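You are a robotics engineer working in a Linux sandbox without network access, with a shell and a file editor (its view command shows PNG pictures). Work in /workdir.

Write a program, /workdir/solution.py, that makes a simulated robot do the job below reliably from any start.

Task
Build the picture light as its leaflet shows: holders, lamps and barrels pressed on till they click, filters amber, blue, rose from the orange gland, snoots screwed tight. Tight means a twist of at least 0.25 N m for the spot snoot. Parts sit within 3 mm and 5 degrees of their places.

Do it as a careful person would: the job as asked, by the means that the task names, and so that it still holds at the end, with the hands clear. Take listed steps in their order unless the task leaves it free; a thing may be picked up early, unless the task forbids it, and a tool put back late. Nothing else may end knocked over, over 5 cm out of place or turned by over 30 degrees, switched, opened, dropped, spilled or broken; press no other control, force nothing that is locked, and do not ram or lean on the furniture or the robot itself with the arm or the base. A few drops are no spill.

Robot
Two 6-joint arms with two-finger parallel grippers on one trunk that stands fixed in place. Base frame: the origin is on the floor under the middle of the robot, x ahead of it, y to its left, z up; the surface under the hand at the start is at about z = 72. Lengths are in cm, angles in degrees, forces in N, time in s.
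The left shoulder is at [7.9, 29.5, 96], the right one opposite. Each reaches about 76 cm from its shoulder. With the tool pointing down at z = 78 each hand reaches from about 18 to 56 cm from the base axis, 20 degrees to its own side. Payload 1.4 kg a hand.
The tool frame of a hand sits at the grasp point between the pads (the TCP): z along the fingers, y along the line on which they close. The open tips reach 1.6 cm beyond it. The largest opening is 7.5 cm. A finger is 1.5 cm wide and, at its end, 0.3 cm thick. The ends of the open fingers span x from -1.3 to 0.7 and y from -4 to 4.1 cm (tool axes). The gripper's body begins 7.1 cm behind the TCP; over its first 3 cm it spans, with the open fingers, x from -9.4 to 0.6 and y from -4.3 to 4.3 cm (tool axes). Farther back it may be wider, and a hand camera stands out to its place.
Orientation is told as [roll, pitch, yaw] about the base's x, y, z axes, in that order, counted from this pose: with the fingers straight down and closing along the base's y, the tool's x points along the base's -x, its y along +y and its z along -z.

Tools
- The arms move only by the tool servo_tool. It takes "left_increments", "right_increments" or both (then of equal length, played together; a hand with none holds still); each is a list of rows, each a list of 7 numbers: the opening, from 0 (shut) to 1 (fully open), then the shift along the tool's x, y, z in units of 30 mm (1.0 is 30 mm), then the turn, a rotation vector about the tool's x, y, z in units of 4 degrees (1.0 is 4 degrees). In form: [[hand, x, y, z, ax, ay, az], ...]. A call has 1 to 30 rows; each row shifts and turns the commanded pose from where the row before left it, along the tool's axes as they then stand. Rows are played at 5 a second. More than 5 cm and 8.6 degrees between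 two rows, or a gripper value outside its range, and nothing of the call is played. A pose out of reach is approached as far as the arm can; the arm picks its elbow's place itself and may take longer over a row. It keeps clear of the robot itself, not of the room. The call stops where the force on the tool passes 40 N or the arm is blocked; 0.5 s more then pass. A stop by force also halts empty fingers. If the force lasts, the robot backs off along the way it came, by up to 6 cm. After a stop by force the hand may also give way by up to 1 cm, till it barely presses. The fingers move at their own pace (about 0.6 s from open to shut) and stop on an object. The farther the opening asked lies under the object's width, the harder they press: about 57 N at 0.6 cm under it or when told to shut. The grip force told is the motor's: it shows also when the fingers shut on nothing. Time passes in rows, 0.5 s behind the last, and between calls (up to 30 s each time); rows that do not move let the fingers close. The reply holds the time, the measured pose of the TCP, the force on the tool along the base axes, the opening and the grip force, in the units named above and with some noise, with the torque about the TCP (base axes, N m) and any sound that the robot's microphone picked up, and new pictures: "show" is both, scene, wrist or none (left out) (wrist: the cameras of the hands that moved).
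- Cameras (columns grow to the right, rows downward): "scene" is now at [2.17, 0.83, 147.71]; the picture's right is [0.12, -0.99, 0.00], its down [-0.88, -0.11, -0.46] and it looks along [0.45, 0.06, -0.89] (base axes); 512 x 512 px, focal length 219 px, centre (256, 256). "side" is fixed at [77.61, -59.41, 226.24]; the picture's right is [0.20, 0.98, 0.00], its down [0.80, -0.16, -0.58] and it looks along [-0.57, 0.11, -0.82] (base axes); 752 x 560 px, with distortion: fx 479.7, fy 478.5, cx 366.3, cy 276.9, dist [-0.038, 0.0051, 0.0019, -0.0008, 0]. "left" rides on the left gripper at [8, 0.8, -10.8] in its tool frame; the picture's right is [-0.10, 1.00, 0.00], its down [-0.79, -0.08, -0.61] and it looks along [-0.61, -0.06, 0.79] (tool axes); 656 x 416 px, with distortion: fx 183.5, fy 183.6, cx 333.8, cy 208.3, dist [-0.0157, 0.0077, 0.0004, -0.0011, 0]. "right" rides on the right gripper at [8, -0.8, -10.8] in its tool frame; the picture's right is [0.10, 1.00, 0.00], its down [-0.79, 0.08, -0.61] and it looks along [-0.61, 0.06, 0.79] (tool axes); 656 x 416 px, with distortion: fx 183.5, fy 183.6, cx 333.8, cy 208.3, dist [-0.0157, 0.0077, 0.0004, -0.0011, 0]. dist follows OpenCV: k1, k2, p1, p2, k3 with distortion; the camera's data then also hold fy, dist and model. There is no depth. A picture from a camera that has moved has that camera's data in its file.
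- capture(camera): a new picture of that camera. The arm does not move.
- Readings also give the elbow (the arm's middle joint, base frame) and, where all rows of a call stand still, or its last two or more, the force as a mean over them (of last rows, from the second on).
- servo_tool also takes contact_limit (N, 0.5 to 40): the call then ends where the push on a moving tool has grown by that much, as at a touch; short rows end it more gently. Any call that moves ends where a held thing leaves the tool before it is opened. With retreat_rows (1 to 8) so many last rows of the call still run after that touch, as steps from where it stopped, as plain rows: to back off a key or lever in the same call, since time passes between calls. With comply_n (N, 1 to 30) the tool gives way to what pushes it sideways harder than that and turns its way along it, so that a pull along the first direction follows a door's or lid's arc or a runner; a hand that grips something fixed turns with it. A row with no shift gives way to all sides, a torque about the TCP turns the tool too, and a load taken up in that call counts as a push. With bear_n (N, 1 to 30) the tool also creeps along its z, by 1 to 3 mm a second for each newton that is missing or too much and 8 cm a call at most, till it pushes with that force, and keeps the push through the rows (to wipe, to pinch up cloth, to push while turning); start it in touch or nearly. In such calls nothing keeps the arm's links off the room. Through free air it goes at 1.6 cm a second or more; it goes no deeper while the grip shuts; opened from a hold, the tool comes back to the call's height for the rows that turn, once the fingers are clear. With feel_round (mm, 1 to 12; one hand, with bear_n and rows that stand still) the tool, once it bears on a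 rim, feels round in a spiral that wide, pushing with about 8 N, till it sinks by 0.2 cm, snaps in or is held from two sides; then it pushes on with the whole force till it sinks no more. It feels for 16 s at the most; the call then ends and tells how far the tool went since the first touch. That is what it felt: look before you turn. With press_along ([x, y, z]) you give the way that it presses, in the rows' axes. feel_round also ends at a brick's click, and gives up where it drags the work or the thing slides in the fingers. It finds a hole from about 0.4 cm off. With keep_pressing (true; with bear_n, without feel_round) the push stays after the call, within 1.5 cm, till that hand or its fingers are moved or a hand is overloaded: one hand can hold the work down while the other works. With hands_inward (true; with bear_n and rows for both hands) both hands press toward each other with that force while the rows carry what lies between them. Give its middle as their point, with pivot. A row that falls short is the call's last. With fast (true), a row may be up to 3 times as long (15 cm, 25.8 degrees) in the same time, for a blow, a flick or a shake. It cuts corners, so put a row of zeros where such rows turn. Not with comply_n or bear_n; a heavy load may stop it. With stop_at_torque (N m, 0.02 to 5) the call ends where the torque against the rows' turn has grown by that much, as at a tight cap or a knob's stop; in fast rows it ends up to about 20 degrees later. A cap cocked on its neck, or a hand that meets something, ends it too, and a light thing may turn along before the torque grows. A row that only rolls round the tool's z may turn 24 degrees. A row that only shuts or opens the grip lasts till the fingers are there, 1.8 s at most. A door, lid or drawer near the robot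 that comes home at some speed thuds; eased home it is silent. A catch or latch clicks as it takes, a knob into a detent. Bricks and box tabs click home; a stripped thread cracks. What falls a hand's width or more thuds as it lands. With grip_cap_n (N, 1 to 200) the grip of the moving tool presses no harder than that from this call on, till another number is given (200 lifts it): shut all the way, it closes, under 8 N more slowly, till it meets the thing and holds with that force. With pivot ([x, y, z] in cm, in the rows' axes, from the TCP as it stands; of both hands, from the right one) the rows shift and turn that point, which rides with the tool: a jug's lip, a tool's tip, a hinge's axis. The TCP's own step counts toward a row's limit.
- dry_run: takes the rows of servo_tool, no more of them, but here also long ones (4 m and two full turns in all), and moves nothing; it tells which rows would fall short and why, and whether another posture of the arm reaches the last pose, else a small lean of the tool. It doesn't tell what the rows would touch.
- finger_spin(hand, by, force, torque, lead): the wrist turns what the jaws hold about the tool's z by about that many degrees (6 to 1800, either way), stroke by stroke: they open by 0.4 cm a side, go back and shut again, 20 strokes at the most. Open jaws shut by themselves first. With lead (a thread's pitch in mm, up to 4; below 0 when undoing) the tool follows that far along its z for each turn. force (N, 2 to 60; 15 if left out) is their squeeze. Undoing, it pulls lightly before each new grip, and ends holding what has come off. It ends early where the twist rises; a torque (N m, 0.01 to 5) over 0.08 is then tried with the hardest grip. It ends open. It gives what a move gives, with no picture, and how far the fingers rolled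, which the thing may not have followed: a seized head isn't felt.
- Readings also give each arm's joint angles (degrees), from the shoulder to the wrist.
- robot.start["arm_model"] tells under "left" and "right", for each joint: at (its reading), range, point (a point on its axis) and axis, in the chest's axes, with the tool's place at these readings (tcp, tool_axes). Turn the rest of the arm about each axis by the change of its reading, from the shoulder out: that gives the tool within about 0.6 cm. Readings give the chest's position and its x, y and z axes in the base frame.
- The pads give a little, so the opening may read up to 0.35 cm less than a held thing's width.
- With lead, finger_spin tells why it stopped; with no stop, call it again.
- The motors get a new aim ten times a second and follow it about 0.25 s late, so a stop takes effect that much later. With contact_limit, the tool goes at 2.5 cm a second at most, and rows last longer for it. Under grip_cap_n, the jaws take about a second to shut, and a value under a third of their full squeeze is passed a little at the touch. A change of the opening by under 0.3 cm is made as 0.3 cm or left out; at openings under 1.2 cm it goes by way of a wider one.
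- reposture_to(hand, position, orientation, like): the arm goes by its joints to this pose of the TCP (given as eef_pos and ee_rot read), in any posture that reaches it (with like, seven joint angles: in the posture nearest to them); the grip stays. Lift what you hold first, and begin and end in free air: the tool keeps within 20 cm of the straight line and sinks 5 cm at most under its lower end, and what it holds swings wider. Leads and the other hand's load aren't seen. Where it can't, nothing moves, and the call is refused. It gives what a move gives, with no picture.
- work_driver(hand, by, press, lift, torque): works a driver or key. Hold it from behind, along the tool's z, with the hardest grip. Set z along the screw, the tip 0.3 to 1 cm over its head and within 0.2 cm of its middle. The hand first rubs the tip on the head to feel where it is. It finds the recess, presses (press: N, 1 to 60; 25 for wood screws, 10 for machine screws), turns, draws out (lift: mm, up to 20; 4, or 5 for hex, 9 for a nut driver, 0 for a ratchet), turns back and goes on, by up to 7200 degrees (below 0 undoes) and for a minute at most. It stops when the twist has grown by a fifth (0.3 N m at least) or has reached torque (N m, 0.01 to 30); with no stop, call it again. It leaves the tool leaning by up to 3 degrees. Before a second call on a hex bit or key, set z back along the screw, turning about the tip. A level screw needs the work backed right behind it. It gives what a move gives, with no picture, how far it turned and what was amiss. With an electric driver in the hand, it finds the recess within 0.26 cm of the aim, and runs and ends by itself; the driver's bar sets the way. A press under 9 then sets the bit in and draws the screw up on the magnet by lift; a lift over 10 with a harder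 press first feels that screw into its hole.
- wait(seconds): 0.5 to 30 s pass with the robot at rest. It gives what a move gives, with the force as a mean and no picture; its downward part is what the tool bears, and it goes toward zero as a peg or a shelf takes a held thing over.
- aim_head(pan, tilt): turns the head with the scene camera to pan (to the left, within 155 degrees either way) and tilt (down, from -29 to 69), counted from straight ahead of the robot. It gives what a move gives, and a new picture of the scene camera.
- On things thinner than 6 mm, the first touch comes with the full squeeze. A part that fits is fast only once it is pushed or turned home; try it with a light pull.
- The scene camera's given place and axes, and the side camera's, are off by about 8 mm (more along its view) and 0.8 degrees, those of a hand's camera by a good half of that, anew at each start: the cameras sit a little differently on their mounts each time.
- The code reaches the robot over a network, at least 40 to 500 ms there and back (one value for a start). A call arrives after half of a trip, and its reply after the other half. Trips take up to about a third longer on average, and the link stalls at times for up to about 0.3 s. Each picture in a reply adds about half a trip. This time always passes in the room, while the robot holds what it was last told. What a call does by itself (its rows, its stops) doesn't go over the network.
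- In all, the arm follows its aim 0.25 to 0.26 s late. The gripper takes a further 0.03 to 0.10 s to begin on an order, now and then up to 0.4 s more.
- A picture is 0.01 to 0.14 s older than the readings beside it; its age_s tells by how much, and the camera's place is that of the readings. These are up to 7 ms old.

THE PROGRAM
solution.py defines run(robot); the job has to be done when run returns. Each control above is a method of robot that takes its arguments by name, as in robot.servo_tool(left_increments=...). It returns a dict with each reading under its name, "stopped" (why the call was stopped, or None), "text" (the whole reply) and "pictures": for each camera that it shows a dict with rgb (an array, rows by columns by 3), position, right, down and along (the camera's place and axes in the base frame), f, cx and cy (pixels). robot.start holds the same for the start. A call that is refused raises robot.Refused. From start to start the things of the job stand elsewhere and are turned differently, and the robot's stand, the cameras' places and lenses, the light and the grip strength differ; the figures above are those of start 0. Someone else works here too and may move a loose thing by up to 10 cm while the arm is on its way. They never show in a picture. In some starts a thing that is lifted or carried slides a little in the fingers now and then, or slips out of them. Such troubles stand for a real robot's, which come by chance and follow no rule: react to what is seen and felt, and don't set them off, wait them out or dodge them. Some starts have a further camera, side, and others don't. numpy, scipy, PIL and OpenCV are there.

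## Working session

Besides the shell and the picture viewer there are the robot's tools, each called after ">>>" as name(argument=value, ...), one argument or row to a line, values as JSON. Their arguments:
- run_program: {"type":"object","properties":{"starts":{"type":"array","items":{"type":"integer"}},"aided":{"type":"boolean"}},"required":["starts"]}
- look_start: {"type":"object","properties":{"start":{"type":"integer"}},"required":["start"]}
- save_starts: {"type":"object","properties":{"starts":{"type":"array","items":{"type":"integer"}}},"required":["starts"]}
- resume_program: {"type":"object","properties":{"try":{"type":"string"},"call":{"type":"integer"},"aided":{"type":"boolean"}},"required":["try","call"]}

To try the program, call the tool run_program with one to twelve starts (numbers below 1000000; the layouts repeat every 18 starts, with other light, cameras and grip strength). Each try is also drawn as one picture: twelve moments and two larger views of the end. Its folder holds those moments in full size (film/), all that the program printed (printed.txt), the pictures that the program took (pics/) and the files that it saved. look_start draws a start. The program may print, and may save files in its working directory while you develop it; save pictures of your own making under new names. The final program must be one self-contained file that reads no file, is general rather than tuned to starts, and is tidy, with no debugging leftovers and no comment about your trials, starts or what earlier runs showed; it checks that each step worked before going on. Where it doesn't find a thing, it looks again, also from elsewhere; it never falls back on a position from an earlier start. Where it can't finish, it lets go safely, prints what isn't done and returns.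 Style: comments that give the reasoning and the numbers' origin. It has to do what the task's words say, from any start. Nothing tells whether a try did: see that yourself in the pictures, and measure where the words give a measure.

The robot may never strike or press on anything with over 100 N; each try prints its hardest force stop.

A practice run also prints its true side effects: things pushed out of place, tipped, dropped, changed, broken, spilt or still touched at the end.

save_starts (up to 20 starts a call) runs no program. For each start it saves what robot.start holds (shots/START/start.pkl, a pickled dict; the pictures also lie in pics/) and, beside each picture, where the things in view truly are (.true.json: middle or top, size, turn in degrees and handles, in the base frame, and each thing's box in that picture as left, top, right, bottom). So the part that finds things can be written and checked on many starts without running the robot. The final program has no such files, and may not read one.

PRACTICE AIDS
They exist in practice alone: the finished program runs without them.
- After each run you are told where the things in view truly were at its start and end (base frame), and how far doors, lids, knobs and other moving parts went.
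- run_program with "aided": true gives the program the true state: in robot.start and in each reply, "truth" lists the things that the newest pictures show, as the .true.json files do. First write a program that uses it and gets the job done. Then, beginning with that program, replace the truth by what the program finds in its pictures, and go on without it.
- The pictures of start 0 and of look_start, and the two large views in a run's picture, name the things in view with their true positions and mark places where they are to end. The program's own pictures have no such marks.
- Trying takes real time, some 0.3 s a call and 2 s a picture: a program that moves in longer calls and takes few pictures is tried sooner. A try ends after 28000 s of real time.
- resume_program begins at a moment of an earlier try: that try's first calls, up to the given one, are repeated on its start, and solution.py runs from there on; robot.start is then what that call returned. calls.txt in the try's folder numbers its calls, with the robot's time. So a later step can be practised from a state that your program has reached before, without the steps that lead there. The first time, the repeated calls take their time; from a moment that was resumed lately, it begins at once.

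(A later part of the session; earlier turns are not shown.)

```bash
cd /workdir; cat dev/src/00_head.py dev/src/25_shapes.py dev/src/55_bench.py dev/src/80_survey.py; cat dev/strip.py
```

```text
"""Build the three-spot picture light with two soft arms and their hand cameras.

The hand cameras first find the bar and the board, which also tells the arms' own errors, and
then each part, by fitting solid models to the edges in the pictures. The parts go on in the
leaflet's order. Each step is checked before the next: holders, lamps and barrels by their click,
filters by a look at their height and tilt, snoots by the twist that they bear. After a setback
the program looks again and plans anew.
"""
from collections import namedtuple
from contextlib import suppress
from functools import cached_property
from itertools import islice, permutations, product

import cv2
import numpy as np
from scipy.optimize import linprog
from scipy.signal import fftconvolve
from scipy.spatial import ConvexHull
from scipy.spatial.transform import Rotation



# ---------------------------------------------------------------------------
# The shapes of the things and of the robot
# ---------------------------------------------------------------------------

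# All sizes were measured by fitting these models to close pictures of the parts.
TABLE_TOP, BOARD_TOP, BAR_HEIGHT, PITCH = 72.0, 73.2, 2.6, 11.0


def rack(x, width, slot_length, slot_width):
    slots = [block(slot_length, slot_width, 0.05, 2, HOLE, at=(x, y - 0.38)) for y in (-9.42, 0, 9.42)]
    return block(width, 25.8, 0, 1.12, RACK, holes=slots, at=(x, -0.38))


def filter_shape(colour):
    return [cylinder(4.0, 0, 0.6, colour), cylinder(4.7, 0.6, 1.4, colour)]


SHAPES = {
    "board": [block(79.7, 31.75, -1.2, 0, WOOD), rack(34.5, 6.0, 4.15, 1.78), rack(-25.97, 3.92, 1.76, 1.13)],
    "desk": [block(91, 39.5, -2, -1.19, TABLE, at=(1, -1.75)), block(14, 48, -2, -1.2, MAT, at=(50.5, 2.5))],
    "feeder": [block(12, 11.8, -1.2, 6.2, MAT), block(6, 9, 6.2, 6.3, WHITE, at=(0, -3.85))],
    "stamp": [block(4.4, 5.6, -1.2, 1.2, WOOD)], "pastels": [block(4.8, 8.5, -1.2, 1, MAT, WHITE)],
    "leaflet": [Solid([(x, y + back, z) for x in (-21.25, 21.25)
                       for y, z in ((0, -1.1), (16, 25.3)) for back in (0, 0.1)], WHITE)],
    "gland": [block(1.6, 1.3, 0.65, 1.95, GLAND, at=(-17.3, 0))],
    "bar": [block(33, 6.8, 0, BAR_HEIGHT, GREY, WHITE,
                  [block(4.08, 1.69, 1.4, 3, HOLE, at=(x, 0)) for x in (-PITCH, 0, PITCH)])],
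    "holder": [block(4.0, 1.5, 0, 1.2, BLACK), block(5.2, 2.5, 1.2, 2.5, BLACK), cylinder(1.4, 2.5, 4, METAL),
               cylinder(5, 4, 5, BLACK), cylinder(4.05, 5, 5.95, WHITE, holes=[block(1.72, 1.0, 5, 7, HOLE)])],
    "lamp": [block(1.58, 1.0, 0.4, 1.0, WHITE), cylinder(2.2, 0.99, 1, DULL),
             drum([(2.2, 1), (3.15, 2.2), (3.45, 3.2), (3.45, 3.49)], METAL),
             cylinder(3.05, 3.2, 3.5, WHITE), cylinder(0.85, 3.2, 3.51, LED),
             *(block(0.12, 0.12, 0, 0.4, METAL, at=(x, 0)) for x in (-0.265, 0.265))],
    "barrel": [cylinder(5, 0, 4.95, WHITE, holes=[cylinder(4.25, -1, 6, HOLE)])],
    "amber": filter_shape(AMBER), "blue": filter_shape(BLUE), "rose": filter_shape(ROSE),
    "snoot": [drum([(5.73, 0), (5.73, 2), (4.7, 2.4)], BLACK,
                   holes=[cylinder(4.1, -1, 5, BLACK), cylinder(5.2, -1, 1.8, BLACK)]),
              cylinder(4.7, 2.4, 3.6, BLACK, holes=[cylinder(4.1, -1, 5, BLACK)])]}
# From afar the lamp's bright rim is too thin to tell from its face, and inside the tubes it is too dark to see the floor.
FAR_SHAPES = {
    **SHAPES,
    "lamp": [SHAPES["lamp"][0], SHAPES["lamp"][4], drum([(2.2, 1), (3.15, 2.2), (3.45, 3.2), (3.45, 3.5)], METAL, WHITE)],
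    "barrel": [cylinder(5, 0, 4.95, WHITE, holes=[cylinder(4.25, -1, 2.4, HOLE), cylinder(4.25, 2.5, 6, HOLE)])],
    "snoot": [drum([(5.73, 0), (5.73, 2), (4.7, 2.4)], BLACK), cylinder(4.7, 2.4, 3.6, BLACK)]}
# A lamp that lies on its face mirrors the floor all round.
FACE_DOWN = [[SHAPES["lamp"][0], cylinder(2.2, 0.99, 1, GREY), drum([(2.2, 1), (3.15, 2.2), (3.45, 3.2), (3.45, 3.5)], floor)]
             for floor in (TABLE, WOOD)]


def as_seen(kind, frame, shapes=SHAPES):
    face_down = kind == "lamp" and frame[2, 2] < -0.9
    return Thing(kind, frame, FACE_DOWN[int(frame[2, 3] - 3.5 > BOARD_TOP - 0.6)] if face_down else shapes[kind])

# ---------------------------------------------------------------------------
# What is known of the bench, and moving among the things on it
# ---------------------------------------------------------------------------

class Bench:
    """The arms, the bar with what is built on it, and the loose parts."""

    def __init__(self, robot):
        self.arms = left, right = Arm(robot, "left"), Arm(robot, "right")
        left.other, right.other = right, left
        self.calibration = Calibration(self.arms)
        self.bar, self.board = self.calibration.bar, self.calibration.board
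        self.table = Thing("table", pose(), [block(90, 200, 64, TABLE_TOP, TABLE, at=(50, 0))])
        self.stations = [{}, {}, {}]  # for each slot of the bar, its parts by kind
        self.loose = []
        self.neighbours = []  # other people's things, between which a part may have fallen
        self.around = []  # what else must not be touched
        self.bar_lost = False
        self.last_place = None  # where a part that goes missing was last known to be
        self.stops_made = []  # the poses in which parts were put down since the last one went on

    @property
    def built(self):
        return [part for station in self.stations for part in station.values()]

    @property
    def missing(self):
        """The kinds of the parts whose places are not known, one entry for each part."""
        known = [part.kind for part in (*self.built, *self.loose, *(arm.held for arm in self.arms if arm.held))]
        return [kind for kind in KINDS for _ in range((1 if kind in FILTERS else 3) - known.count(kind))]

    def lose(self, part):
        self.loose.remove(part)
        self.last_place = part.middle

    def scene(self, *but):
        """All that the cameras are expected to see, but for the things named."""
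        things = [self.table, self.board, self.bar, *self.built, *self.loose, *self.neighbours, TRUNK]
        return [thing for thing in things if not any(thing is other for other in but)]

    def obstacles(self, arm):
        return [*self.scene(), *self.around, *limbs(arm.other)]

    def move(self, arm, joints, rest=3):
        """Take the arm, with what it holds, round everything to these joints."""
        carried = np.zeros((0, 3)) if arm.held is None else apply(arm.held.grip, arm.held.corners[::3])
        arm.follow(route(arm, joints, self.obstacles(arm), carried), 4.0 if arm.held is None else 3.0, rest)

    def travel(self, arm, joints):
        self.clear_away(arm.other)
        self.move(arm, joints)

    def clear_away(self, arm):
        """Park the arm at its own side, high enough for the other one to pass."""
        parked = np.array([25.0 * arm.outward, -22, 106, 75, 0, 0])
        if np.abs(arm.joints - parked).max() > 6:
            arm.adopt(arm.errors)
            self.move(arm, parked, rest=0)

    def look_at(self, arm, target, distance, lean, yaw):
        """A picture of the target from about the wished side, or None if there is no way to take one."""
        if not arm.other.held:
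            self.clear_away(arm.other)
        arm.adopt(arm.errors)
        choices = viewpoints(arm, np.array(target, float), distance, lean, yaw)[:200]
        roomy = (arm_room(arm, choices, FULL_OPENING, self.obstacles(arm)) >= 2.5) & (trunk_room(arm, choices) > 1)
        eyes = (forward(arm.base, choices) @ arm.mount)[:, :3, 3]
        roomy &= cast(np.array(target, float), unit(eyes - target), [TRUNK])[0] > np.linalg.norm(eyes - target, axis=1)
        for joints in choices[roomy][:4]:
            try:
                self.move(arm, joints)
                return arm.view()
            except Trouble:
                continue
        return None

# ---------------------------------------------------------------------------
# The first look at the bench
# ---------------------------------------------------------------------------

# Place, lean and yaw of the left hand (mirrored for the right). Together they show all
# that lies in reach, and they bend each joint differently, which tells the offsets apart.
FIRST_LOOKS = [(30, 30, 92, 0, 10), (40, 28, 93, 15, -55), (33, 16, 90, -5, -80), (30, 8, 93, 5, -15), (41, 4, 91, 25, 25)]

# Places on the board (to the hand's side, ahead) with lean and yaw; the last two are for the boxes to the right.
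OVERVIEW = [(5, -7, 0, 20), (5, 12, 15, 20), (22, 12, 15, 0), (22, -7, 0, -20), (40, -7, 0, 0), (40, 14, 15, 0),
            (52, 12, 10, -20), (52, -6, 0, -30)]


def calibrate(bench):
    """Find the bar and the board, and the arms' errors. Returns the pictures taken."""
    for arm in bench.arms:
        arm.forget_aim()
    # Till more is known, keep 10 cm over the table and off whatever stands to the far left.
    bench.around = [Thing("unseen", pose(), [block(200, 200, 60, 82, UNKNOWN), block(200, 40, 60, 102, UNKNOWN, at=(0, 66))])]
    views = []
    for further in (0, 6, -4):
        for arm in bench.arms:
            for x, y, z, lean, yaw in FIRST_LOOKS:
                tool = leaning(arm, np.array([x + further, y * arm.outward, z]), lean + 2 * further, yaw * arm.outward)
                try:
                    bench.travel(arm, backward(arm.base, tool))
                    views.append(arm.view())
                except Trouble:
                    continue
        if bench.calibration.begin(views):
            return views
    raise Trouble("the bar was not found")


def overview(bench, aslant=0):
    """Pictures down on the whole board and its ends, one by one."""
    for arm in bench.arms[::-1]:
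        for aside, ahead, lean, yaw in OVERVIEW[:6 if arm.side == "left" else 8]:
            target = apply(bench.board.frame, np.array([[-aside * arm.outward, ahead, 0]]))[0]
            view = bench.look_at(arm, target, 27, lean, yaw * arm.outward + aslant)
            if view:
                yield view


def survey(bench, views):
    """Add an overview to the pictures, and improve the calibration by it."""
    bench.around = [*surroundings(bench.board), *(unseen_leaflet(bench.board, place) for place in LEAFLETS),
                    Thing("unseen", bench.board.frame, [block(130, 40, 0, 8.5, UNKNOWN)])]
    for view in overview(bench):
        views.append(view)
        bench.calibration.refine(views, (5, 3, 2), [bench.bar, bench.board])
    bench.calibration.refine(views, (2, 1.5), [bench.bar, bench.board])
    bench.around = [*surroundings(bench.board), *(find_leaflet(bench, views, place) for place in LEAFLETS)]
"""strip.py OUT: the final single file from dev/src."""
import glob,re,sys,ast
src=''.join(open(f).read() for f in sorted(glob.glob('/workdir/dev/src/*.py')))
out=[]
for l in src.split('\n'):
    s=l.strip()
    if s.startswith(('note(','TAG[0]','after_step(')): continue
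    out.append(l)
src='\n'.join(out)
src=src.replace("""            q = fit_things([view], self.stack, [*bench.scene(), held], (0.12, 0.12, 0.04, 1.5, 1.5, 1.5),
""","""            fit_things([view], self.stack, [*bench.scene(), held], (0.12, 0.12, 0.04, 1.5, 1.5, 1.5),
""")
src=src.replace("""(0.12, 0.12, 0.04, 1.5, 1.5, 1.5),
                       (6, 4, 3""","""(0.12, 0.12, 0.04, 1.5, 1.5, 1.5),
                       (6, 4, 3""")
src=re.sub(r'\n{4,}','\n\n\n',src)
src=re.sub(r'([^\n])\n\n(# -{20,}\n#)',r'\1\n\n\n\2',src)
src=re.sub(r'([^\n-])\n\n(def |class )',r'\1\n\n\n\2',src)
src=src.rstrip('\n')+'\n'
ast.parse(src)
for w in ('note(','TAG','pickle','truth','checkpoint','tz(','traceback'):
    if re.search(r'\b'+re.escape(w),src): print('LEFT',w)
open(sys.argv[1],'w').write(src)
print(len(src.split('\n')),'lines; longest',max(map(len,src.split('\n'))))
```

```bash
cd /workdir; ls runs/049_start150/pics | grep png | tr '\n' ' '; cat runs/049_start150/pics/$(ls runs/049_start150/pics | grep json | tail -1); echo; cat dev/mont.py; cat dev/xdo.py; cat dev/xpick.py
```

```text
000_left.png 000_right.png 000_scene.png 000_side.png 008_left.png 011_left.png 015_left.png 018_left.png 022_left.png 028_right.png 031_right.png 035_right.png 038_right.png 042_right.png 046_right.png 049_right.png 053_right.png 056_right.png 060_right.png 063_right.png 067_right.png 070_right.png 076_left.png 080_left.png 084_left.png 087_left.png 091_left.png 095_left.png 099_left.png 1005_left.png 1013_left.png 1016_left.png 1019_left.png 1023_left.png 1027_left.png 102_left.png 1030_right.png 1033_right.png 1036_right.png 1042_left.png 1046_left.png 1052_right.png 1058_right.png 1062_right.png 1066_right.png 106_left.png 1073_right.png 1076_right.png 1079_right.png 1085_left.png 1089_left.png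 1093_left.png 1095_left.png 1106_left.png 1118_left.png 1128_left.png 112_right.png 1140_left.png 1145_left.png 1151_right.png 1156_right.png 1160_right.png 1162_right.png 116_right.png 1173_right.png 1176_right.png 1179_right.png 1183_right.png 119_right.png 123_right.png 1249_left.png 1254_left.png 1258_left.png 1260_left.png 1269_left.png 126_right.png 1279_left.png 1289_left.png 1301_left.png 1305_left.png 130_right.png 1311_right.png 1316_right.png 1320_right.png 1322_right.png 1336_right.png 1339_right.png 1342_right.png 1348_left.png 135_right.png 141_right.png 1447_left.png 1451_left.png 1455_left.png 1459_left.png 145_right.png 1463_left.png 1467_left.png 1471_left.png 1473_left.png 1483_left.png 1493_left.png 1504_left.png 150_right.png 1518_left.png 1520_left.png 1534_left.png 1537_left.png 1540_left.png 1544_left.png 154_right.png 160_right.png 165_right.png 167_right.png 1701_left.png 1704_left.png 1707_left.png 1711_left.png 181_right.png 186_right.png 191_right.png 195_right.png 199_right.png 206_right.png 212_right.png 217_right.png 231_right.png 240_right.png 245_right.png 249_right.png 256_left.png 260_left.png 265_left.png 269_left.png 291_left.png 309_right.png 315_right.png 320_left.png 328_right.png 333_right.png 350_left.png 354_left.png 359_right.png 366_left.png 369_left.png 386_left.png 401_left.png 418_right.png 423_right.png 428_left.png 434_right.png 437_right.png 458_right.png 481_right.png 504_right.png 531_left.png 537_right.png 543_right.png 565_right.png 588_right.png 611_right.png 637_right.png 642_right.png 646_right.png 651_right.png 656_left.png 662_right.png 664_right.png 685_right.png 690_right.png 695_left.png 702_right.png 705_right.png 721_right.png 737_right.png 754_right.png 775_left.png 782_right.png 784_right.png 809_right.png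 813_right.png 817_right.png 824_right.png 842_left.png 847_left.png 851_left.png 857_left.png 875_right.png 880_right.png 884_right.png 892_right.png 908_left.png 913_left.png 917_left.png 923_left.png 930_left.png 933_left.png 936_left.png 942_right.png 947_right.png 951_right.png 953_right.png 973_right.png 993_right.png 996_right.png 999_right.png {"position": [50.35, -12.94, 96.57], "right": [-0.996, 0.0341, -0.0818], "down": [-0.0651, 0.345, 0.9364], "along": [0.0601, 0.938, -0.3415], "f": 183.5, "cx": 333.8, "cy": 208.3, "fy": 183.6, "dist": [-0.0157, 0.0077, 0.0004, -0.0011, 0], "model": "radial", "age_s": 0.034}
import sys
from PIL import Image, ImageDraw
# mont.py out cols scale crop(x0,y0,x1,y1|-) rot files...
out,cols,scale,crop,rot=sys.argv[1:6]; cols=int(cols); scale=float(scale)
ims=[]
for f in sys.argv[6:]:
    im=Image.open(f).convert('RGB')
    if crop!='-': im=im.crop(tuple(int(x) for x in crop.split(',')))
    if rot=='1': im=im.rotate(180)
    im=im.resize((int(im.width*scale),int(im.height*scale)),Image.LANCZOS)
    ImageDraw.Draw(im).text((3,3),f.split('/')[-1],fill=(0,255,0)); ims.append(im)
w=max(i.width for i in ims);h=max(i.height for i in ims)
W=Image.new('RGB',(w*cols,h*((len(ims)+cols-1)//cols)))
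for i,im in enumerate(ims): W.paste(im,((i%cols)*w,(i//cols)*h))
W.save(out)
def fetch1(B,kind,slot):
    G=holds(kind);best=[]
    for p in B.loose:
        if p.kind==kind and p.frame[2,2]>.99:
            pl=Plan(B,p,slot,G);c=pl.picks();best.append((c.min(),len(best),pl,*np.unravel_index(c.argmin(),c.shape)))
    c,_,pl,k,g=min(best);arm=B.arms[k];p=pl.part;note('FETCH',kind,arm.side,p.frame[:3,3],'cost',round(c,1),'lean',lean_of(G[g]))
    arm.opening=pick_opening(kind);B.travel(arm,backward(arm.base,shifted(p.frame@inverse(G[g]),APPROACH*Z)))
    v=look_round(B,arm);f=p.frame.copy();q=fit_things([v],[p],B.scene(),LYING[:5]+(LYING[5] if kind in KEYED else .01,),(8,6,4,3,2,1.5));note('seen',round(q,2),p.frame[:3,3]-f[:3,3],to_vector(p.frame[:3,:3]@f[:3,:3].T))
    take(B,arm,p,G[g])
    if kind=='lamp': see_plug(B,arm)
    c,t=seat_costs(B,arm,kind,slot,p.grip[None]);note('seat cost',c,t)
    return Mounting(B,arm,slot,t[0])
def done(B,M):
    p=M.arm.held;p.frame=M.seat;B.stations[M.slot][p.kind]=p;let_go(M.arm);r=M.arm.robot.capture(camera=M.arm.side);note('TRUTH',truth_near(r,p.frame[:3,3]))
def tr(arm,c):
    r=arm.reply;o=''
    for t in r.get('truth',[]):
        if t['name']=='ceiling bar' or (NAMES.get(t['name']) in('snoot','barrel','holder') and np.hypot(*(np.array(t['centre'][:2])-c[:2]))<2): o+=' %s%.1f y%.0f'%(t['name'][-3:],t['centre'][2],t['yaw'])
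    return o
def about(c,deg,tool): return pose(c)@pose(rotation=turn(2,deg))@pose(-c)@tool
def twist(arm,c):
    s=arm.state;return s.torque[2]+np.cross(arm.tool[:3,3]-c,s.force)[2]/100
def truth_all(B):
    T={}
    for e in LOG:
        for t in e['rep'].get('truth',[]): T[(t['name'],tuple(np.round(np.array(t['centre'])/1.5)))]=t
    T=list(T.values());b=[t for t in T if t['name']=='ceiling bar'][-1]
    M=B.bar.frame@pose(rotation=turn(2,180*(b['yaw']>0)))@inverse(pose([*b['centre'][:2],BOARD_TOP],turn(2,b['yaw']))@pose([.9,0,0]))
    return [(NAMES[t['name']],apply(M,np.array([t['centre']]))[0],t.get('tilt') or 0,t['yaw']) for t in T if t['name'] in NAMES]
def compare(B):
    T=truth_all(B);o=[]
    for p in B.loose:
        k,c,t,y=min(T,key=lambda t:np.linalg.norm(t[1]-p.middle));e=np.linalg.norm(c-p.middle);dt=angle_between(p.frame[:3,2],Z)-t
        if k!=p.kind or e>.4 or abs(dt)>2 or t>5: o.append('%s%s t%d e%.1f dt%.0f'%('' if k==p.kind else 'WRONG ',p.kind,t,e,dt))
    note('RESULT',' | '.join(o),'MISSING',B.missing)
LIMIT=3600
def after_step(stage):
    if NOW[0]>LIMIT: raise RuntimeError('dev time limit')
    B=stage.bench;n=sum(p.fast for p in B.built)
    if not any(a.held for a in B.arms) and n!=getattr(B,'nck',0):
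        B.nck=n;checkpoint('n%d'%n,B.order)
def job(robot,B,order,upto=7):
    if order is None: order=prepare(B)
    B.order=order
    if RESUME:
        for a in B.arms: a.forget_aim()
    if not B.built: clear_behind(B)
    for st in stages_for(B,order)[:upto]:
        if not st.carry_out(): note('GAVE UP',st.kind);empty_hands(st);return
    for a in B.arms: B.clear_away(a)
    note('ALL DONE')
Bench.last_place=None;Arm.clicks=0
Arm.task=None;Arm.failed=[]
Bench.bar_lost=False
def _ga(s,n):
    if n=='friction': s.friction=FRICTION.copy();return s.friction
    raise AttributeError(n)
Arm.__getattr__=_ga
Bench.order=None
Bench.stops_made=[]

import pickle,sys,os,time,traceback
np.set_printoptions(precision=2,suppress=True,linewidth=200)
ROBOT=[None]
class Pk(pickle.Pickler):
    def persistent_id(s,o):
        if o is not None and o is ROBOT[0]: return 'robot'
        if type(o) is list:
            for k,v in SHAPES.items():
                if o is v: return 'S:'+k
        if isinstance(o,type) and globals().get(o.__name__) is o and o.__name__!='Rotation': return o.__name__
class Upk(pickle.Unpickler):
    def persistent_load(s,n): return ROBOT[0] if n=='robot' else SHAPES[n[2:]] if n[:2]=='S:' else globals()[n]
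def dump(o,f):
    with open(f,'wb') as h: Pk(h).dump(o)
def undump(f): return Upk(open(f,'rb')).load()
```

```bash
cd /workdir; cat dev/src/30_view.py dev/src/32_fit.py dev/src/40_arm.py dev/src/45_motion.py
```

```text
# ---------------------------------------------------------------------------
# Pictures, and fitting a model's edges to them
# ---------------------------------------------------------------------------

# Usual colours of the paints, as tones. Only the direction of the change from one to another is
# used, so the light does not matter. Paints that mirror or vary are left out.
COLOURS = np.full((17, 3), np.nan)
for _paint, _colour in {
        HAND: (45, 45, 48), WOOD: (165, 135, 88), RACK: (130, 82, 50), TABLE: (95, 103, 112),
        BLACK: (35, 35, 37), WHITE: (215, 215, 213), GREY: (160, 156, 150), HOLE: (85, 80, 72),
        LED: (200, 180, 80), GLAND: (190, 70, 25), AMBER: (225, 130, 35), BLUE: (40, 100, 190),
        ROSE: (180, 75, 120), DULL: (110, 110, 110), MAT: (45, 70, 105)}.items():
    COLOURS[_paint] = np.log(np.add(_colour, 15))
TINTS = [AMBER, BLUE, ROSE]


def contrasts():
    """For each pair of paints, the weights of the colours' changes that tell an edge from one to the other."""
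    changes = COLOURS - COLOURS[:, None]
    # The filters are of tinted metal: their light varies fourfold, so they go by their hue. That changes
    # less at an edge, but the wood's grain and the shadows hardly disturb it.
    hues = changes - 0.85 * changes.mean(-1, keepdims=True)
    hues = unit(hues) * np.clip(1.2 / (np.linalg.norm(hues, axis=-1, keepdims=True) + 1e-9), 1, 2.5)
    tinted = np.isin(np.arange(len(COLOURS)), TINTS)
    return np.where((tinted | tinted[:, None])[..., None], hues, unit(changes))


CONTRASTS = contrasts()


class View:
    """One picture of a hand camera, with the readings that tell where it was taken."""

    def __init__(self, arm, picture, state):
        self.arm, self.state, self.rgb = arm, state, picture["rgb"]
        self.focal = np.array([picture["f"], picture.get("fy", picture["f"])])
        self.centre = np.array([picture["cx"], picture["cy"]]) - 0.4  # told from the first pixel's corner
        self.lens = np.array(picture.get("dist", np.zeros(5)), float)
        self.size = np.array(self.rgb.shape[1::-1])
        self.place()

    def place(self, camera=None):
        self.camera = self.arm.true_pose(self.state) @ self.arm.mount if camera is None else camera
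        self.tool = self.camera @ inverse(self.arm.mount)
        self.hand = Thing("hand", self.tool, hand_solids(self.state.width))

    @property
    def eye(self):
        return self.camera[:3, 3]

    @property
    def tones(self):
        """The colours' logarithms, in which differences are alike in light and shade."""
        return np.log(cv2.GaussianBlur(self.rgb.astype(np.float32), (0, 0), 1.0) + 15)

    @cached_property
    def slopes(self):
        """How the tones change along the columns and the rows."""
        return np.stack(np.gradient(self.tones, axis=(1, 0)), 2)

    def bent(self, flat):
        k1, k2, p1, p2, k3 = self.lens
        x, y = flat[..., 0], flat[..., 1]
        r2 = np.minimum(x * x + y * y, 6.0)  # the picture's corners are at 4.7
        radial = 1 + r2 * (k1 + r2 * (k2 + r2 * k3))
        return np.stack([x * radial + 2 * p1 * x * y + p2 * (r2 + 2 * x * x),
                         y * radial + p1 * (r2 + 2 * y * y) + 2 * p2 * x * y], -1)

    def pixels(self, points, camera=None):
        camera = self.camera if camera is None else camera
        local = (points - camera[:3, 3]) @ camera[:3, :3]
        return self.bent(local[..., :2] / np.maximum(local[..., 2:], 1e-3)) * self.focal + self.centre

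    def rays(self, pixels):
        wanted = (pixels - self.centre) / self.focal
        flat = wanted.copy()
        for _ in range(5):
            flat += 0.9 * (wanted - self.bent(flat))
        return unit(np.concatenate([flat, np.ones(flat.shape[:-1] + (1,))], -1)) @ self.camera[:3, :3].T

    def inside(self, pixels, border=0):
        return np.all((pixels >= border) & (pixels <= self.size - 1 - border), -1)

    def sample(self, pixels):
        spots = pixels.reshape(len(pixels), -1, 2).astype(np.float32)
        values = cv2.remap(self.rgb.astype(np.float32), spots, None, cv2.INTER_CUBIC,
                           borderMode=cv2.BORDER_REPLICATE)
        return values.reshape(pixels.shape[:-1] + (3,))


class Edges:
    """The model edges of a thing that show in a view, and where the picture has them."""

    def __init__(self, view, thing, others, reach, spacing=3.0):
        self.view = view
        self.points, self.normals, self.change = self.expected(view, thing, others, spacing)
        self.shown = len(self.points)
        self.targets, self.peaks = np.zeros((0, 2)), np.zeros(0)
        if self.shown:
            self.search(view.pixels(apply(thing.frame, self.points)), reach)

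    @staticmethod
    def expected(view, thing, others, spacing):
        own_eye = (view.eye - thing.frame[:3, 3]) @ thing.frame[:3, :3]
        ends = np.concatenate([solid.edges(own_eye) for solid in thing.solids])
        along = ends[:, 1] - ends[:, 0]
        distance = np.linalg.norm(ends.mean(1) - own_eye, axis=1)
        counts = np.linalg.norm(along, axis=1) / distance * view.focal[0] / spacing
        counts = np.clip(np.round(counts), 1, 60).astype(int)
        edge = np.repeat(np.arange(len(ends)), counts)
        share = (np.arange(len(edge)) - np.repeat(np.cumsum(counts) - counts, counts) + 0.5) / counts[edge]
        points = ends[edge, 0] + share[:, None] * along[edge]
        placed = apply(thing.frame, points)
        pixels = view.pixels(placed)
        tangent = view.pixels(apply(thing.frame, points + 0.02 * unit(along[edge]))) - pixels
        keep = view.inside(pixels, 4)
        points, placed, pixels = points[keep], placed[keep], pixels[keep]
        normals = unit(tangent[keep][:, ::-1] * [1, -1])
        # An edge counts if it is the nearest thing on its ray, with one paint on either
        # side of it for some pixels, so that no neighbouring edge draws it aside.
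        steps = np.array([-1.8, -0.3, 0.3, 1.8])
        rays = view.rays((pixels + steps[:, None, None] * normals).reshape(-1, 2))
        things = [thing, view.hand, *(other for other in others if other is not thing)]
        depth, paint, owner = (a.reshape(4, -1) for a in cast(view.eye, rays, things))
        nearest = np.minimum(depth[1], depth[2])
        keep = ((np.abs(nearest - np.linalg.norm(placed - view.eye, axis=1)) < 0.015 * nearest + 0.1)
                & (paint[1] != paint[2]) & (paint[0] == paint[1]) & (paint[2] == paint[3])
                & ~(paint == HAND).any(0) & (owner[1:3] == 0).any(0))
        return points[keep], normals[keep], CONTRASTS[paint[1], paint[2]][keep]

    def search(self, pixels, reach):
        steps = np.arange(-reach - 1, reach + 1.1, 0.5)
        across = steps[:, None, None] * self.normals[:, None, None]
        sideways = np.array([-1, 0, 1])[:, None] * (self.normals[:, ::-1] * [1, -1])[:, None, None]
        profile = self.view.sample(pixels[:, None, None] + across + sideways).mean(2)
        slope = profile[:, 2:] - profile[:, :-2]
        known = np.isfinite(self.change[:, :1])
        strength = np.where(known, np.sum(slope * np.nan_to_num(self.change)[:, None], -1),
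                            np.linalg.norm(slope, axis=-1))
        left, middle, right = strength[:, :-2], strength[:, 1:-1], strength[:, 2:]
        peaks = np.where((middle >= left) & (middle > right), middle, 0)
        best = np.argmax(peaks * np.exp(-0.5 * (steps[2:-2] / reach)**2), 1)
        left, middle, right, peak = (a[np.arange(len(best)), best] for a in (left, middle, right, peaks))
        offset = steps[2:-2][best] + 0.25 * (right - left) / np.maximum(2 * middle - left - right, 1e-6)
        found = peak > 9  # grey levels a pixel; the grain stays under this
        self.points, self.normals, self.peaks = self.points[found], self.normals[found], peak[found]
        self.targets = pixels[found] + offset[found, None] * self.normals

    def misses(self, frame, camera=None):
        """How many pixels the edges of the thing at this pose lie off those found."""
        return np.sum((self.view.pixels(apply(frame, self.points), camera) - self.targets) * self.normals, -1)


def robust_step(misses, start, spread, scale, prior=None):
    """Improve the numbers in `start` so that misses(numbers), in pixels, gets small.

    Misses over `scale` count less and less. The numbers are drawn to `prior` (else to
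    where they begin) within `spread`.
    """
    numbers = np.array(start, float)
    prior = numbers.copy() if prior is None else prior
    now = misses(numbers)
    slopes = np.stack([misses(numbers + step) - now for step in 1e-3 * np.eye(len(numbers))], 1) / 1e-3
    step = np.zeros(len(numbers))
    for _ in range(6):
        # An edge point is good to 0.3 px, but neighbours err together: count it as 1 px.
        weights = 1 / (1 + ((now + slopes @ step) / scale)**2)**2
        weights *= min(1.0, 1.0 / scale)**2
        step = -np.linalg.solve((slopes.T * weights) @ slopes + np.diag(1 / spread**2),
                                (slopes.T * weights) @ now + (numbers - prior) / spread**2)
    return numbers + step



def edge_match(views, thing, others, shifts, apart=False):
    """How well the pictures bear out the thing's edges (up to 1), for each of these shifts of it.

    With `apart`, each picture counts at the shift that suits it best.
    """
    total, count = np.zeros(len(shifts)), 20  # a few edges alone prove nothing
    for view in views:
        points, normals, change = Edges.expected(view, thing, others, 4)
        points = apply(thing.frame, points)
        anchors = thing.middle[None] if thing.kind in KINDS else points  # a small thing shifts as a whole in the picture
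        pixels = np.round(view.pixels(points) + view.pixels(anchors + shifts[:, None]) - view.pixels(anchors)).astype(int)
        columns, rows = np.moveaxis(np.clip(pixels, 0, view.size - 1), -1, 0)
        slopes, known = view.slopes[rows, columns], np.isfinite(change[:, 0])
        strength = np.einsum("spdc,pdc->sp", slopes, np.float32(normals[..., None] * np.nan_to_num(change)[:, None]))
        # A mirror's outline may or may not show, and in any colour; but it must run the right way.
        across, along = (np.linalg.norm(np.einsum("spdc,pd->spc", slopes[:, ~known], np.float32(way[~known])), axis=-1)
                         for way in (normals, normals[:, ::-1] * [1, -1]))
        strength[:, ~known] = across - 0.5 * along
        weights = np.where(known, 1, 0.4)
        matches = np.tanh(strength / 0.12) @ weights
        total += matches.max() if apart else matches
        count += weights.sum()
    return total / count


def fit_things(views, things, others, spread, reaches, pivot=None):
    """Move the things together onto their edges in the views. Returns the share of edges that fit.

    They shift and turn within the spread (cm and degrees) along the axes of the pivot, which
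    unless it is given lies at the first thing's middle and has the base's axes.
    """
    pivot = pose(things[0].middle) if pivot is None else pivot
    places, step = [inverse(pivot) @ thing.frame for thing in things], np.zeros(6)
    for reach in reaches:
        edges = [(Edges(view, thing, [*things, *others], reach, 2), place)
                 for view in views for thing, place in zip(things, places)]

        def misses(numbers):
            moved = pivot @ nudged(pose(), numbers)
            return np.concatenate([own.misses(moved @ place) for own, place in edges])

        step = robust_step(misses, step, np.array(spread), max(reach / 2.5, 0.7), np.zeros(6))
        for thing, place in zip(things, places):
            thing.frame = pivot @ nudged(pose(), step) @ place
    return np.sum(np.abs(misses(step)) < 1) / max(sum(own.shown for own, _ in edges), 1)


def fit_camera(view, things, others, reaches=(4, 3, 2, 1.5), spread=(0.2, 0.2, 0.2, 0.25, 0.25, 0.25)):
    """Correct the view's camera by the edges of things that are known. Returns their shares that fit."""
    first, step = view.camera, np.zeros(6)
    for reach in reaches:
        edges = [Edges(view, thing, [*things, *others], reach, 4) for thing in things]

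        def by_thing(numbers):
            return [own.misses(thing.frame, nudged(first, numbers)) for own, thing in zip(edges, things)]

        step = robust_step(lambda numbers: np.concatenate(by_thing(numbers)), step, np.array(spread),
                           max(reach / 2.5, 0.7), np.zeros(6))
        view.place(nudged(first, step))
    # Where little of a thing is in the picture, nothing speaks against it.
    return np.array([(np.sum(np.abs(misses) < 1) + 10) / (own.shown + 10) for misses, own in zip(by_thing(step), edges)])

# ---------------------------------------------------------------------------
# The arms: what the readings truly mean
# ---------------------------------------------------------------------------

# The true joints differ from the read ones by an offset, found anew at each start, and by
# two small terms that belong to the build (fitted to camera poses): a sag under the weight
# that a joint carries, in degrees per N m, and a share of the joint's lag behind its aim.
SAG = np.array([0, 0.05, -0.08, 0.5, 1.4, 0])
PLAY = np.array([-0.35, -0.08, -0.05, -0.08, -0.15, -0.1])
LINK_WEIGHTS = np.array([14.7, 9.8, 4.4, 3.9, 7.8])  # N


def sag(base, joints):
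    frames = joint_frames(base, joints)
    at = [frame[:3, 3] for frame in frames]
    middles = np.array([(at[1] + at[2]) / 2, (at[2] + at[3]) / 2, at[3], at[4], at[5] + 6.5 * frames[6][:3, 2]])
    torques = [np.cross(middles[max(k - 1, 0):] - at[k], -Z).T @ LINK_WEIGHTS[max(k - 1, 0):]
               @ frames[k][:3, axis] / 100 for k, axis in enumerate(JOINT_AXES)]
    return SAG * torques


def read_pose(reply, side):
    rotation = Rotation.from_euler("xyz", reply[side + "_ee_rot"], degrees=True).as_matrix()
    return pose(reply[side + "_eef_pos"], rotation @ FINGERS_DOWN)


class State:
    """An arm's readings at one moment."""

    def __init__(self, side, base, reply, aim):
        self.read = read_pose(reply, side)
        self.joints = backward(base, self.read)
        self.lag = np.zeros(6) if aim is None else backward(base, aim) - self.joints
        self.bend = sag(base, self.joints) + PLAY * np.clip(self.lag, -1, 1)
        self.width, self.grip = reply[side + "_width"], reply[side + "_grip_force"]
        self.force = np.array(reply.get(side + "_mean force", reply[side + "_contact_force"]))
        self.torque = np.array(reply[side + "_torque"])


class ArmModel:
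    """One arm's geometry with its errors: joint offsets, the camera's mounting, the stand."""

    # Usual size and spread of the errors (cm and degrees), fitted to pictures of the bar.
    USUAL = np.array([0] * 12 + [0, 0, -0.5, 0, -0.7, 0])
    SPREAD = np.array([1.5, 0.5, 1, 2, 2, 2.2] + [0.4] * 3 + [0.3] * 3 + [0.2, 0.25, 0.3, 0.25, 0.25, 0.01])

    def __init__(self, side, start):
        self.side = side
        swing_axis, shoulder = start["arm_model"][side]["point"][:2]
        self.given_base = pose(np.round(start["chest position"], 1) + [*swing_axis[:2], shoulder[2]])
        picture = start["pictures"][side]
        axes = Rotation.from_matrix(np.stack([picture[k] for k in ("right", "down", "along")], 1))
        self.given_mount = inverse(read_pose(start, side)) @ pose(picture["position"], axes.as_matrix())
        self.adopt(self.USUAL)

    def adopt(self, errors):
        self.errors = errors
        self.mount, self.base = nudged(self.given_mount, errors[6:12]), nudged(self.given_base, errors[12:])

    def true_pose(self, state):
        return forward(self.base, state.joints + state.bend + self.errors[:6])

# How far a joint that has slid comes to rest short of its aim (degrees), and the motors'
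# springs (N m a degree). Both were measured; the springs by pressing on the board.
FRICTION = np.array([0.33, 1.2, 1.0, 0.65, 0.6, 0.65])
SPRINGS = np.radians([80, 80, 80, 10, 10, 10])


class Trouble(Exception):
    """A step did not go as planned; the caller looks again and plans anew."""


class Arm(ArmModel):
    """An arm that is told true poses: it allows for the readings' errors and for friction."""

    def __init__(self, robot, side):
        super().__init__(side, robot.start)
        self.robot, self.aim, self.opening, self.other, self.held = robot, None, FULL_OPENING, None, None
        self.outward, self.clicks = 1 if side == "left" else -1, 0
        self.task, self.failed = None, []  # the tool pose that it now works at, and those where work failed
        # Friction varies, so it is learnt in use: for steady sliding, and for the wrist's small steps.
        self.friction, self.lags = FRICTION.copy(), FRICTION.copy()
        self.read(robot.start)

    def read(self, reply):
        self.reply, self.state = reply, State(self.side, self.given_base, reply, self.aim)

    @property
    def joints(self):
        return self.state.joints + self.state.bend + self.errors[:6]

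    @property
    def tool(self):
        return forward(self.base, self.joints)

    def call(self, control, **arguments):
        try:
            reply = getattr(self.robot, control)(**arguments)
        except self.robot.Refused as refusal:
            raise Trouble(str(refusal)) from refusal
        self.clicks += "snap" in reply["text"]
        self.read(reply)
        self.other.read(reply)
        return reply

    def forget_aim(self):
        """Where the commanded pose is not known, make it the read one."""
        self.aim = self.state.read
        with suppress(Trouble):
            self.call("reposture_to", hand=self.side, position=self.reply[self.side + "_eef_pos"],
                      orientation=self.reply[self.side + "_ee_rot"])

    def trust(self, view):
        """Shift the model so that it has the hand where this fitted view has it."""
        self.base = view.tool @ inverse(self.true_pose(view.state)) @ self.base

    def lead(self, joints, point, force):
        """How far ahead to aim the joints to press at a point with this force (or each of several)."""
        return np.degrees(force @ jacobian(self.base, joints, point)[..., :3, :]) / 100 / SPRINGS

    def aims_along(self, path, stride, push=0.0):
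        """The angles to command so that the true joints go through the path's corners."""
        corners = [self.joints, *path]
        steps = [corners[0]]
        for first, last in zip(corners, corners[1:]):
            tools = forward(self.base, np.linspace(first, last, 9))
            length = np.linalg.norm(np.diff(tools[:, :3, 3], axis=0), axis=1).max()
            angle = np.linalg.norm(to_vector(tools[1:, :3, :3] @ inverse(tools[:-1])[:, :3, :3]), axis=1).max()
            count = int(np.ceil(8 * max(length / stride, angle / (2 * stride), 1e-3)))
            steps.extend(np.linspace(first, last, count + 1)[1:])
        aims, ahead, resting = [], np.zeros(6), steps[0]
        for step in steps[1:]:
            # A joint that is to move is aimed ahead by its friction; the others rest.
            moving = np.abs(step - resting) > 0.1
            ahead = np.where(moving, self.friction * np.sign(step - resting), ahead)
            resting = np.where(moving, step, resting)
            lead = ahead + self.lead(step, forward(self.base, step)[:3, 3], -push * Z)
            aims.append(step - self.errors[:6] - sag(self.base, step) - PLAY * np.clip(lead, -1, 1) + lead)
        return np.array(aims)

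    def row(self, first, last):
        step = inverse(first) @ last
        return np.r_[self.opening / FULL_OPENING, step[:3, 3] / 3, to_vector(step[:3, :3]) / 4].tolist()

    def allows(self, path, push=0.0):
        """Ask the robot whether it would go this way and push at its end, or stop short of its own body."""
        aims = self.aims_along(path, 4.0)
        if push:
            lead = self.lead(path[-1], forward(self.base, path[-1])[:3, 3], -push * Z)
            aims = np.r_[aims, aims[-1] + np.outer(np.linspace(0.25, 1, 4), lead)]
        chosen = np.unique(np.linspace(0, len(aims) - 1, 30).round().astype(int))
        poses = [self.aim, *forward(self.given_base, aims[chosen])]
        rows = [self.row(first, last) for first, last in zip(poses, poses[1:])]
        return "fall short" not in self.robot.dry_run(**{self.side + "_increments": rows})["text"]

    def send(self, aims, rest, **options):
        """Command these angles one after the other, then rest some rows for the arm to settle."""
        poses = [self.aim]
        for aim in forward(self.given_base, np.reshape(aims, (-1, 6))):
            first, step = poses[-1], inverse(poses[-1]) @ aim
            # A row may be 5 cm and 8.6 degrees long.
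            count = int(max(np.linalg.norm(step[:3, 3]) / 4.8, np.linalg.norm(to_vector(step[:3, :3])) / 8.4)) + 1
            poses += [between(first, aim, (k + 1) / count) for k in range(count)]
        poses += poses[-1:] * rest
        for first in range(0, len(poses) - 1, 30):
            batch = poses[first:first + 31]
            rows = [self.row(before, after) for before, after in zip(batch, batch[1:])]
            try:
                self.aim = batch[-1]
                reply = self.call("servo_tool", **{self.side + "_increments": rows}, **options)
            except Trouble:
                self.aim = batch[0]
                raise
            if reply["stopped"] or "out of reach" in reply["text"]:
                # Either leaves the commanded poses of both arms elsewhere than they were sent.
                self.forget_aim()
                self.other.forget_aim()
                raise Trouble(reply["stopped"] or "a pose was out of reach")
        return reply

    def follow(self, path, stride=4.0, rest=3, push=0.0, **options):
        """Go through these true joint angles, `stride` cm a row."""
        return self.send(self.aims_along(path, stride, push), rest, **options)

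    def line_to(self, *goals):
        """The joints along straight lines from the tool through the goals."""
        tools = [self.tool]
        for goal in goals:
            first, step = tools[-1], inverse(tools[-1]) @ goal
            count = int(max(np.linalg.norm(step[:3, 3]) / 1.5, np.linalg.norm(to_vector(step[:3, :3])) / 7)) + 1
            tools += [between(first, goal, (k + 1) / count) for k in range(count)]
        path = backward(self.base, np.array(tools[1:]))
        if joint_room(path).min() < -4:
            raise Trouble("a straight way leaves the arm's reach")
        # The wrist works at about the shoulder's height, so going up or down hardly takes the
        # elbow, which then sticks and jumps. It stays at rest, or else it turns early and steadily.
        start, change = self.joints[2], path[-1, 2] - self.joints[2]
        for elbows in (np.full(len(path), start), start + change * np.minimum(np.linspace(0, 1.5, len(path) + 1)[1:], 1)):
            steady = np.array([with_elbow(self.base, joints, elbow) for joints, elbow in zip(path, elbows)])
            leans = np.abs((steady - path)[:, 1:4].sum(1))
            if leans[-1] < 2.5 and leans.max() < 6 and joint_room(steady).min() > -4:
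                return list(steady)
        return list(path)

    def come_down(self, path, **options):
        """Follow a way down and tell how far the TCP ends off it.

        The faster a joint goes, the further it overshoots, so the shoulder always keeps one pace.
        """
        before, goal = forward(self.base, path[-2:])[:, :3, 3]
        stride = 1.45 * np.linalg.norm(goal - before) / max(abs(path[-1][1] - path[-2][1]), 1e-3)
        self.follow(path, np.clip(stride, 0.5, 1.1), **options)
        return self.tool[:3, 3] - goal

    def wiggle(self, point, sideways, inwards=0.0):
        """Bear on the point with 5 N while a side force goes twice round, so that a ring slides off a rim."""
        outwards = unit((point - self.base[:3, 3]) * [1, 1, 0])
        circle = np.r_[np.full(16, sideways), 0][:, None] * (turn(2, 45 * np.arange(1, 18)) @ outwards)
        forces = np.minimum(np.arange(1, 18) / 3, 1)[:, None] * (circle - inwards * outwards - 5 * Z)
        self.send(self.state.joints + self.lead(self.joints, point, forces), 2)

    def grip(self, opening):
        self.opening = min(opening, FULL_OPENING)
        try:
            self.send([], 4)
        except Trouble:  # the hand was wedged off its aim, and is now aimed where it stands
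            self.send([], 4)

    def view(self):
        return View(self, self.robot.capture(camera=self.side)["pictures"][self.side], self.state)


def leaning(arm, place, lean, yaw):
    """The tool at a place, turned by yaw and leaning away from the arm's base."""
    out = turn(2, heading(place - arm.base[:3, 3]))
    return pose(place, out @ turn(1, -lean) @ out.T @ turn(2, yaw) @ FINGERS_DOWN)
```

```bash
cd /workdir/runs/049_start150/pics; python3 /workdir/dev/mont.py /workdir/dev/m.png 4 0.8 130,0,530,300 1 930_left.png 933_left.png 936_left.png 1019_left.png 1023_left.png 1027_left.png 1093_left.png 1140_left.png 1258_left.png 1301_left.png 1471_left.png 1520_left.png 1534_left.png 1537_left.png 1540_left.png 1544_left.png 1701_left.png 1704_left.png 1707_left.png 1711_left.png; awk '{print $4}' ../calls.txt | sort | uniq -c; tail -30 ../calls.txt | cut -c1-150
```

```text
    202 capture
    220 dry_run
     40 reposture_to
   1211 servo_tool
1644 3405.9 s servo_tool
1645 3408.5 s servo_tool
1646 3410.2 s servo_tool
1647 3414.7 s servo_tool
1648 3416.3 s servo_tool
1649 3427.8 s servo_tool
1650 3434.6 s servo_tool
1651 3437.3 s servo_tool
1652 3438.9 s servo_tool
1653 3443.4 s servo_tool
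1654 3445.1 s servo_tool
1655 3454.1 s servo_tool
1656 3460.8 s servo_tool
1657 3463.4 s servo_tool
1658 3465.1 s servo_tool
1659 3469.6 s servo_tool
1660 3471.3 s servo_tool
1661 3481.6 s servo_tool
1662 3485.5 s servo_tool
1663 3486.3 s reposture_to
1664 3487.2 s reposture_to
1665 3488.7 s servo_tool
1666 3490.3 s servo_tool
1667 3491.9 s servo_tool
1668 3493.6 s servo_tool
1669 3495.2 s servo_tool
1670 3496.8 s servo_tool
1671 3499.7 s servo_tool
1672 3499.9 s dry_run
1673 3503.2 s servo_tool
```

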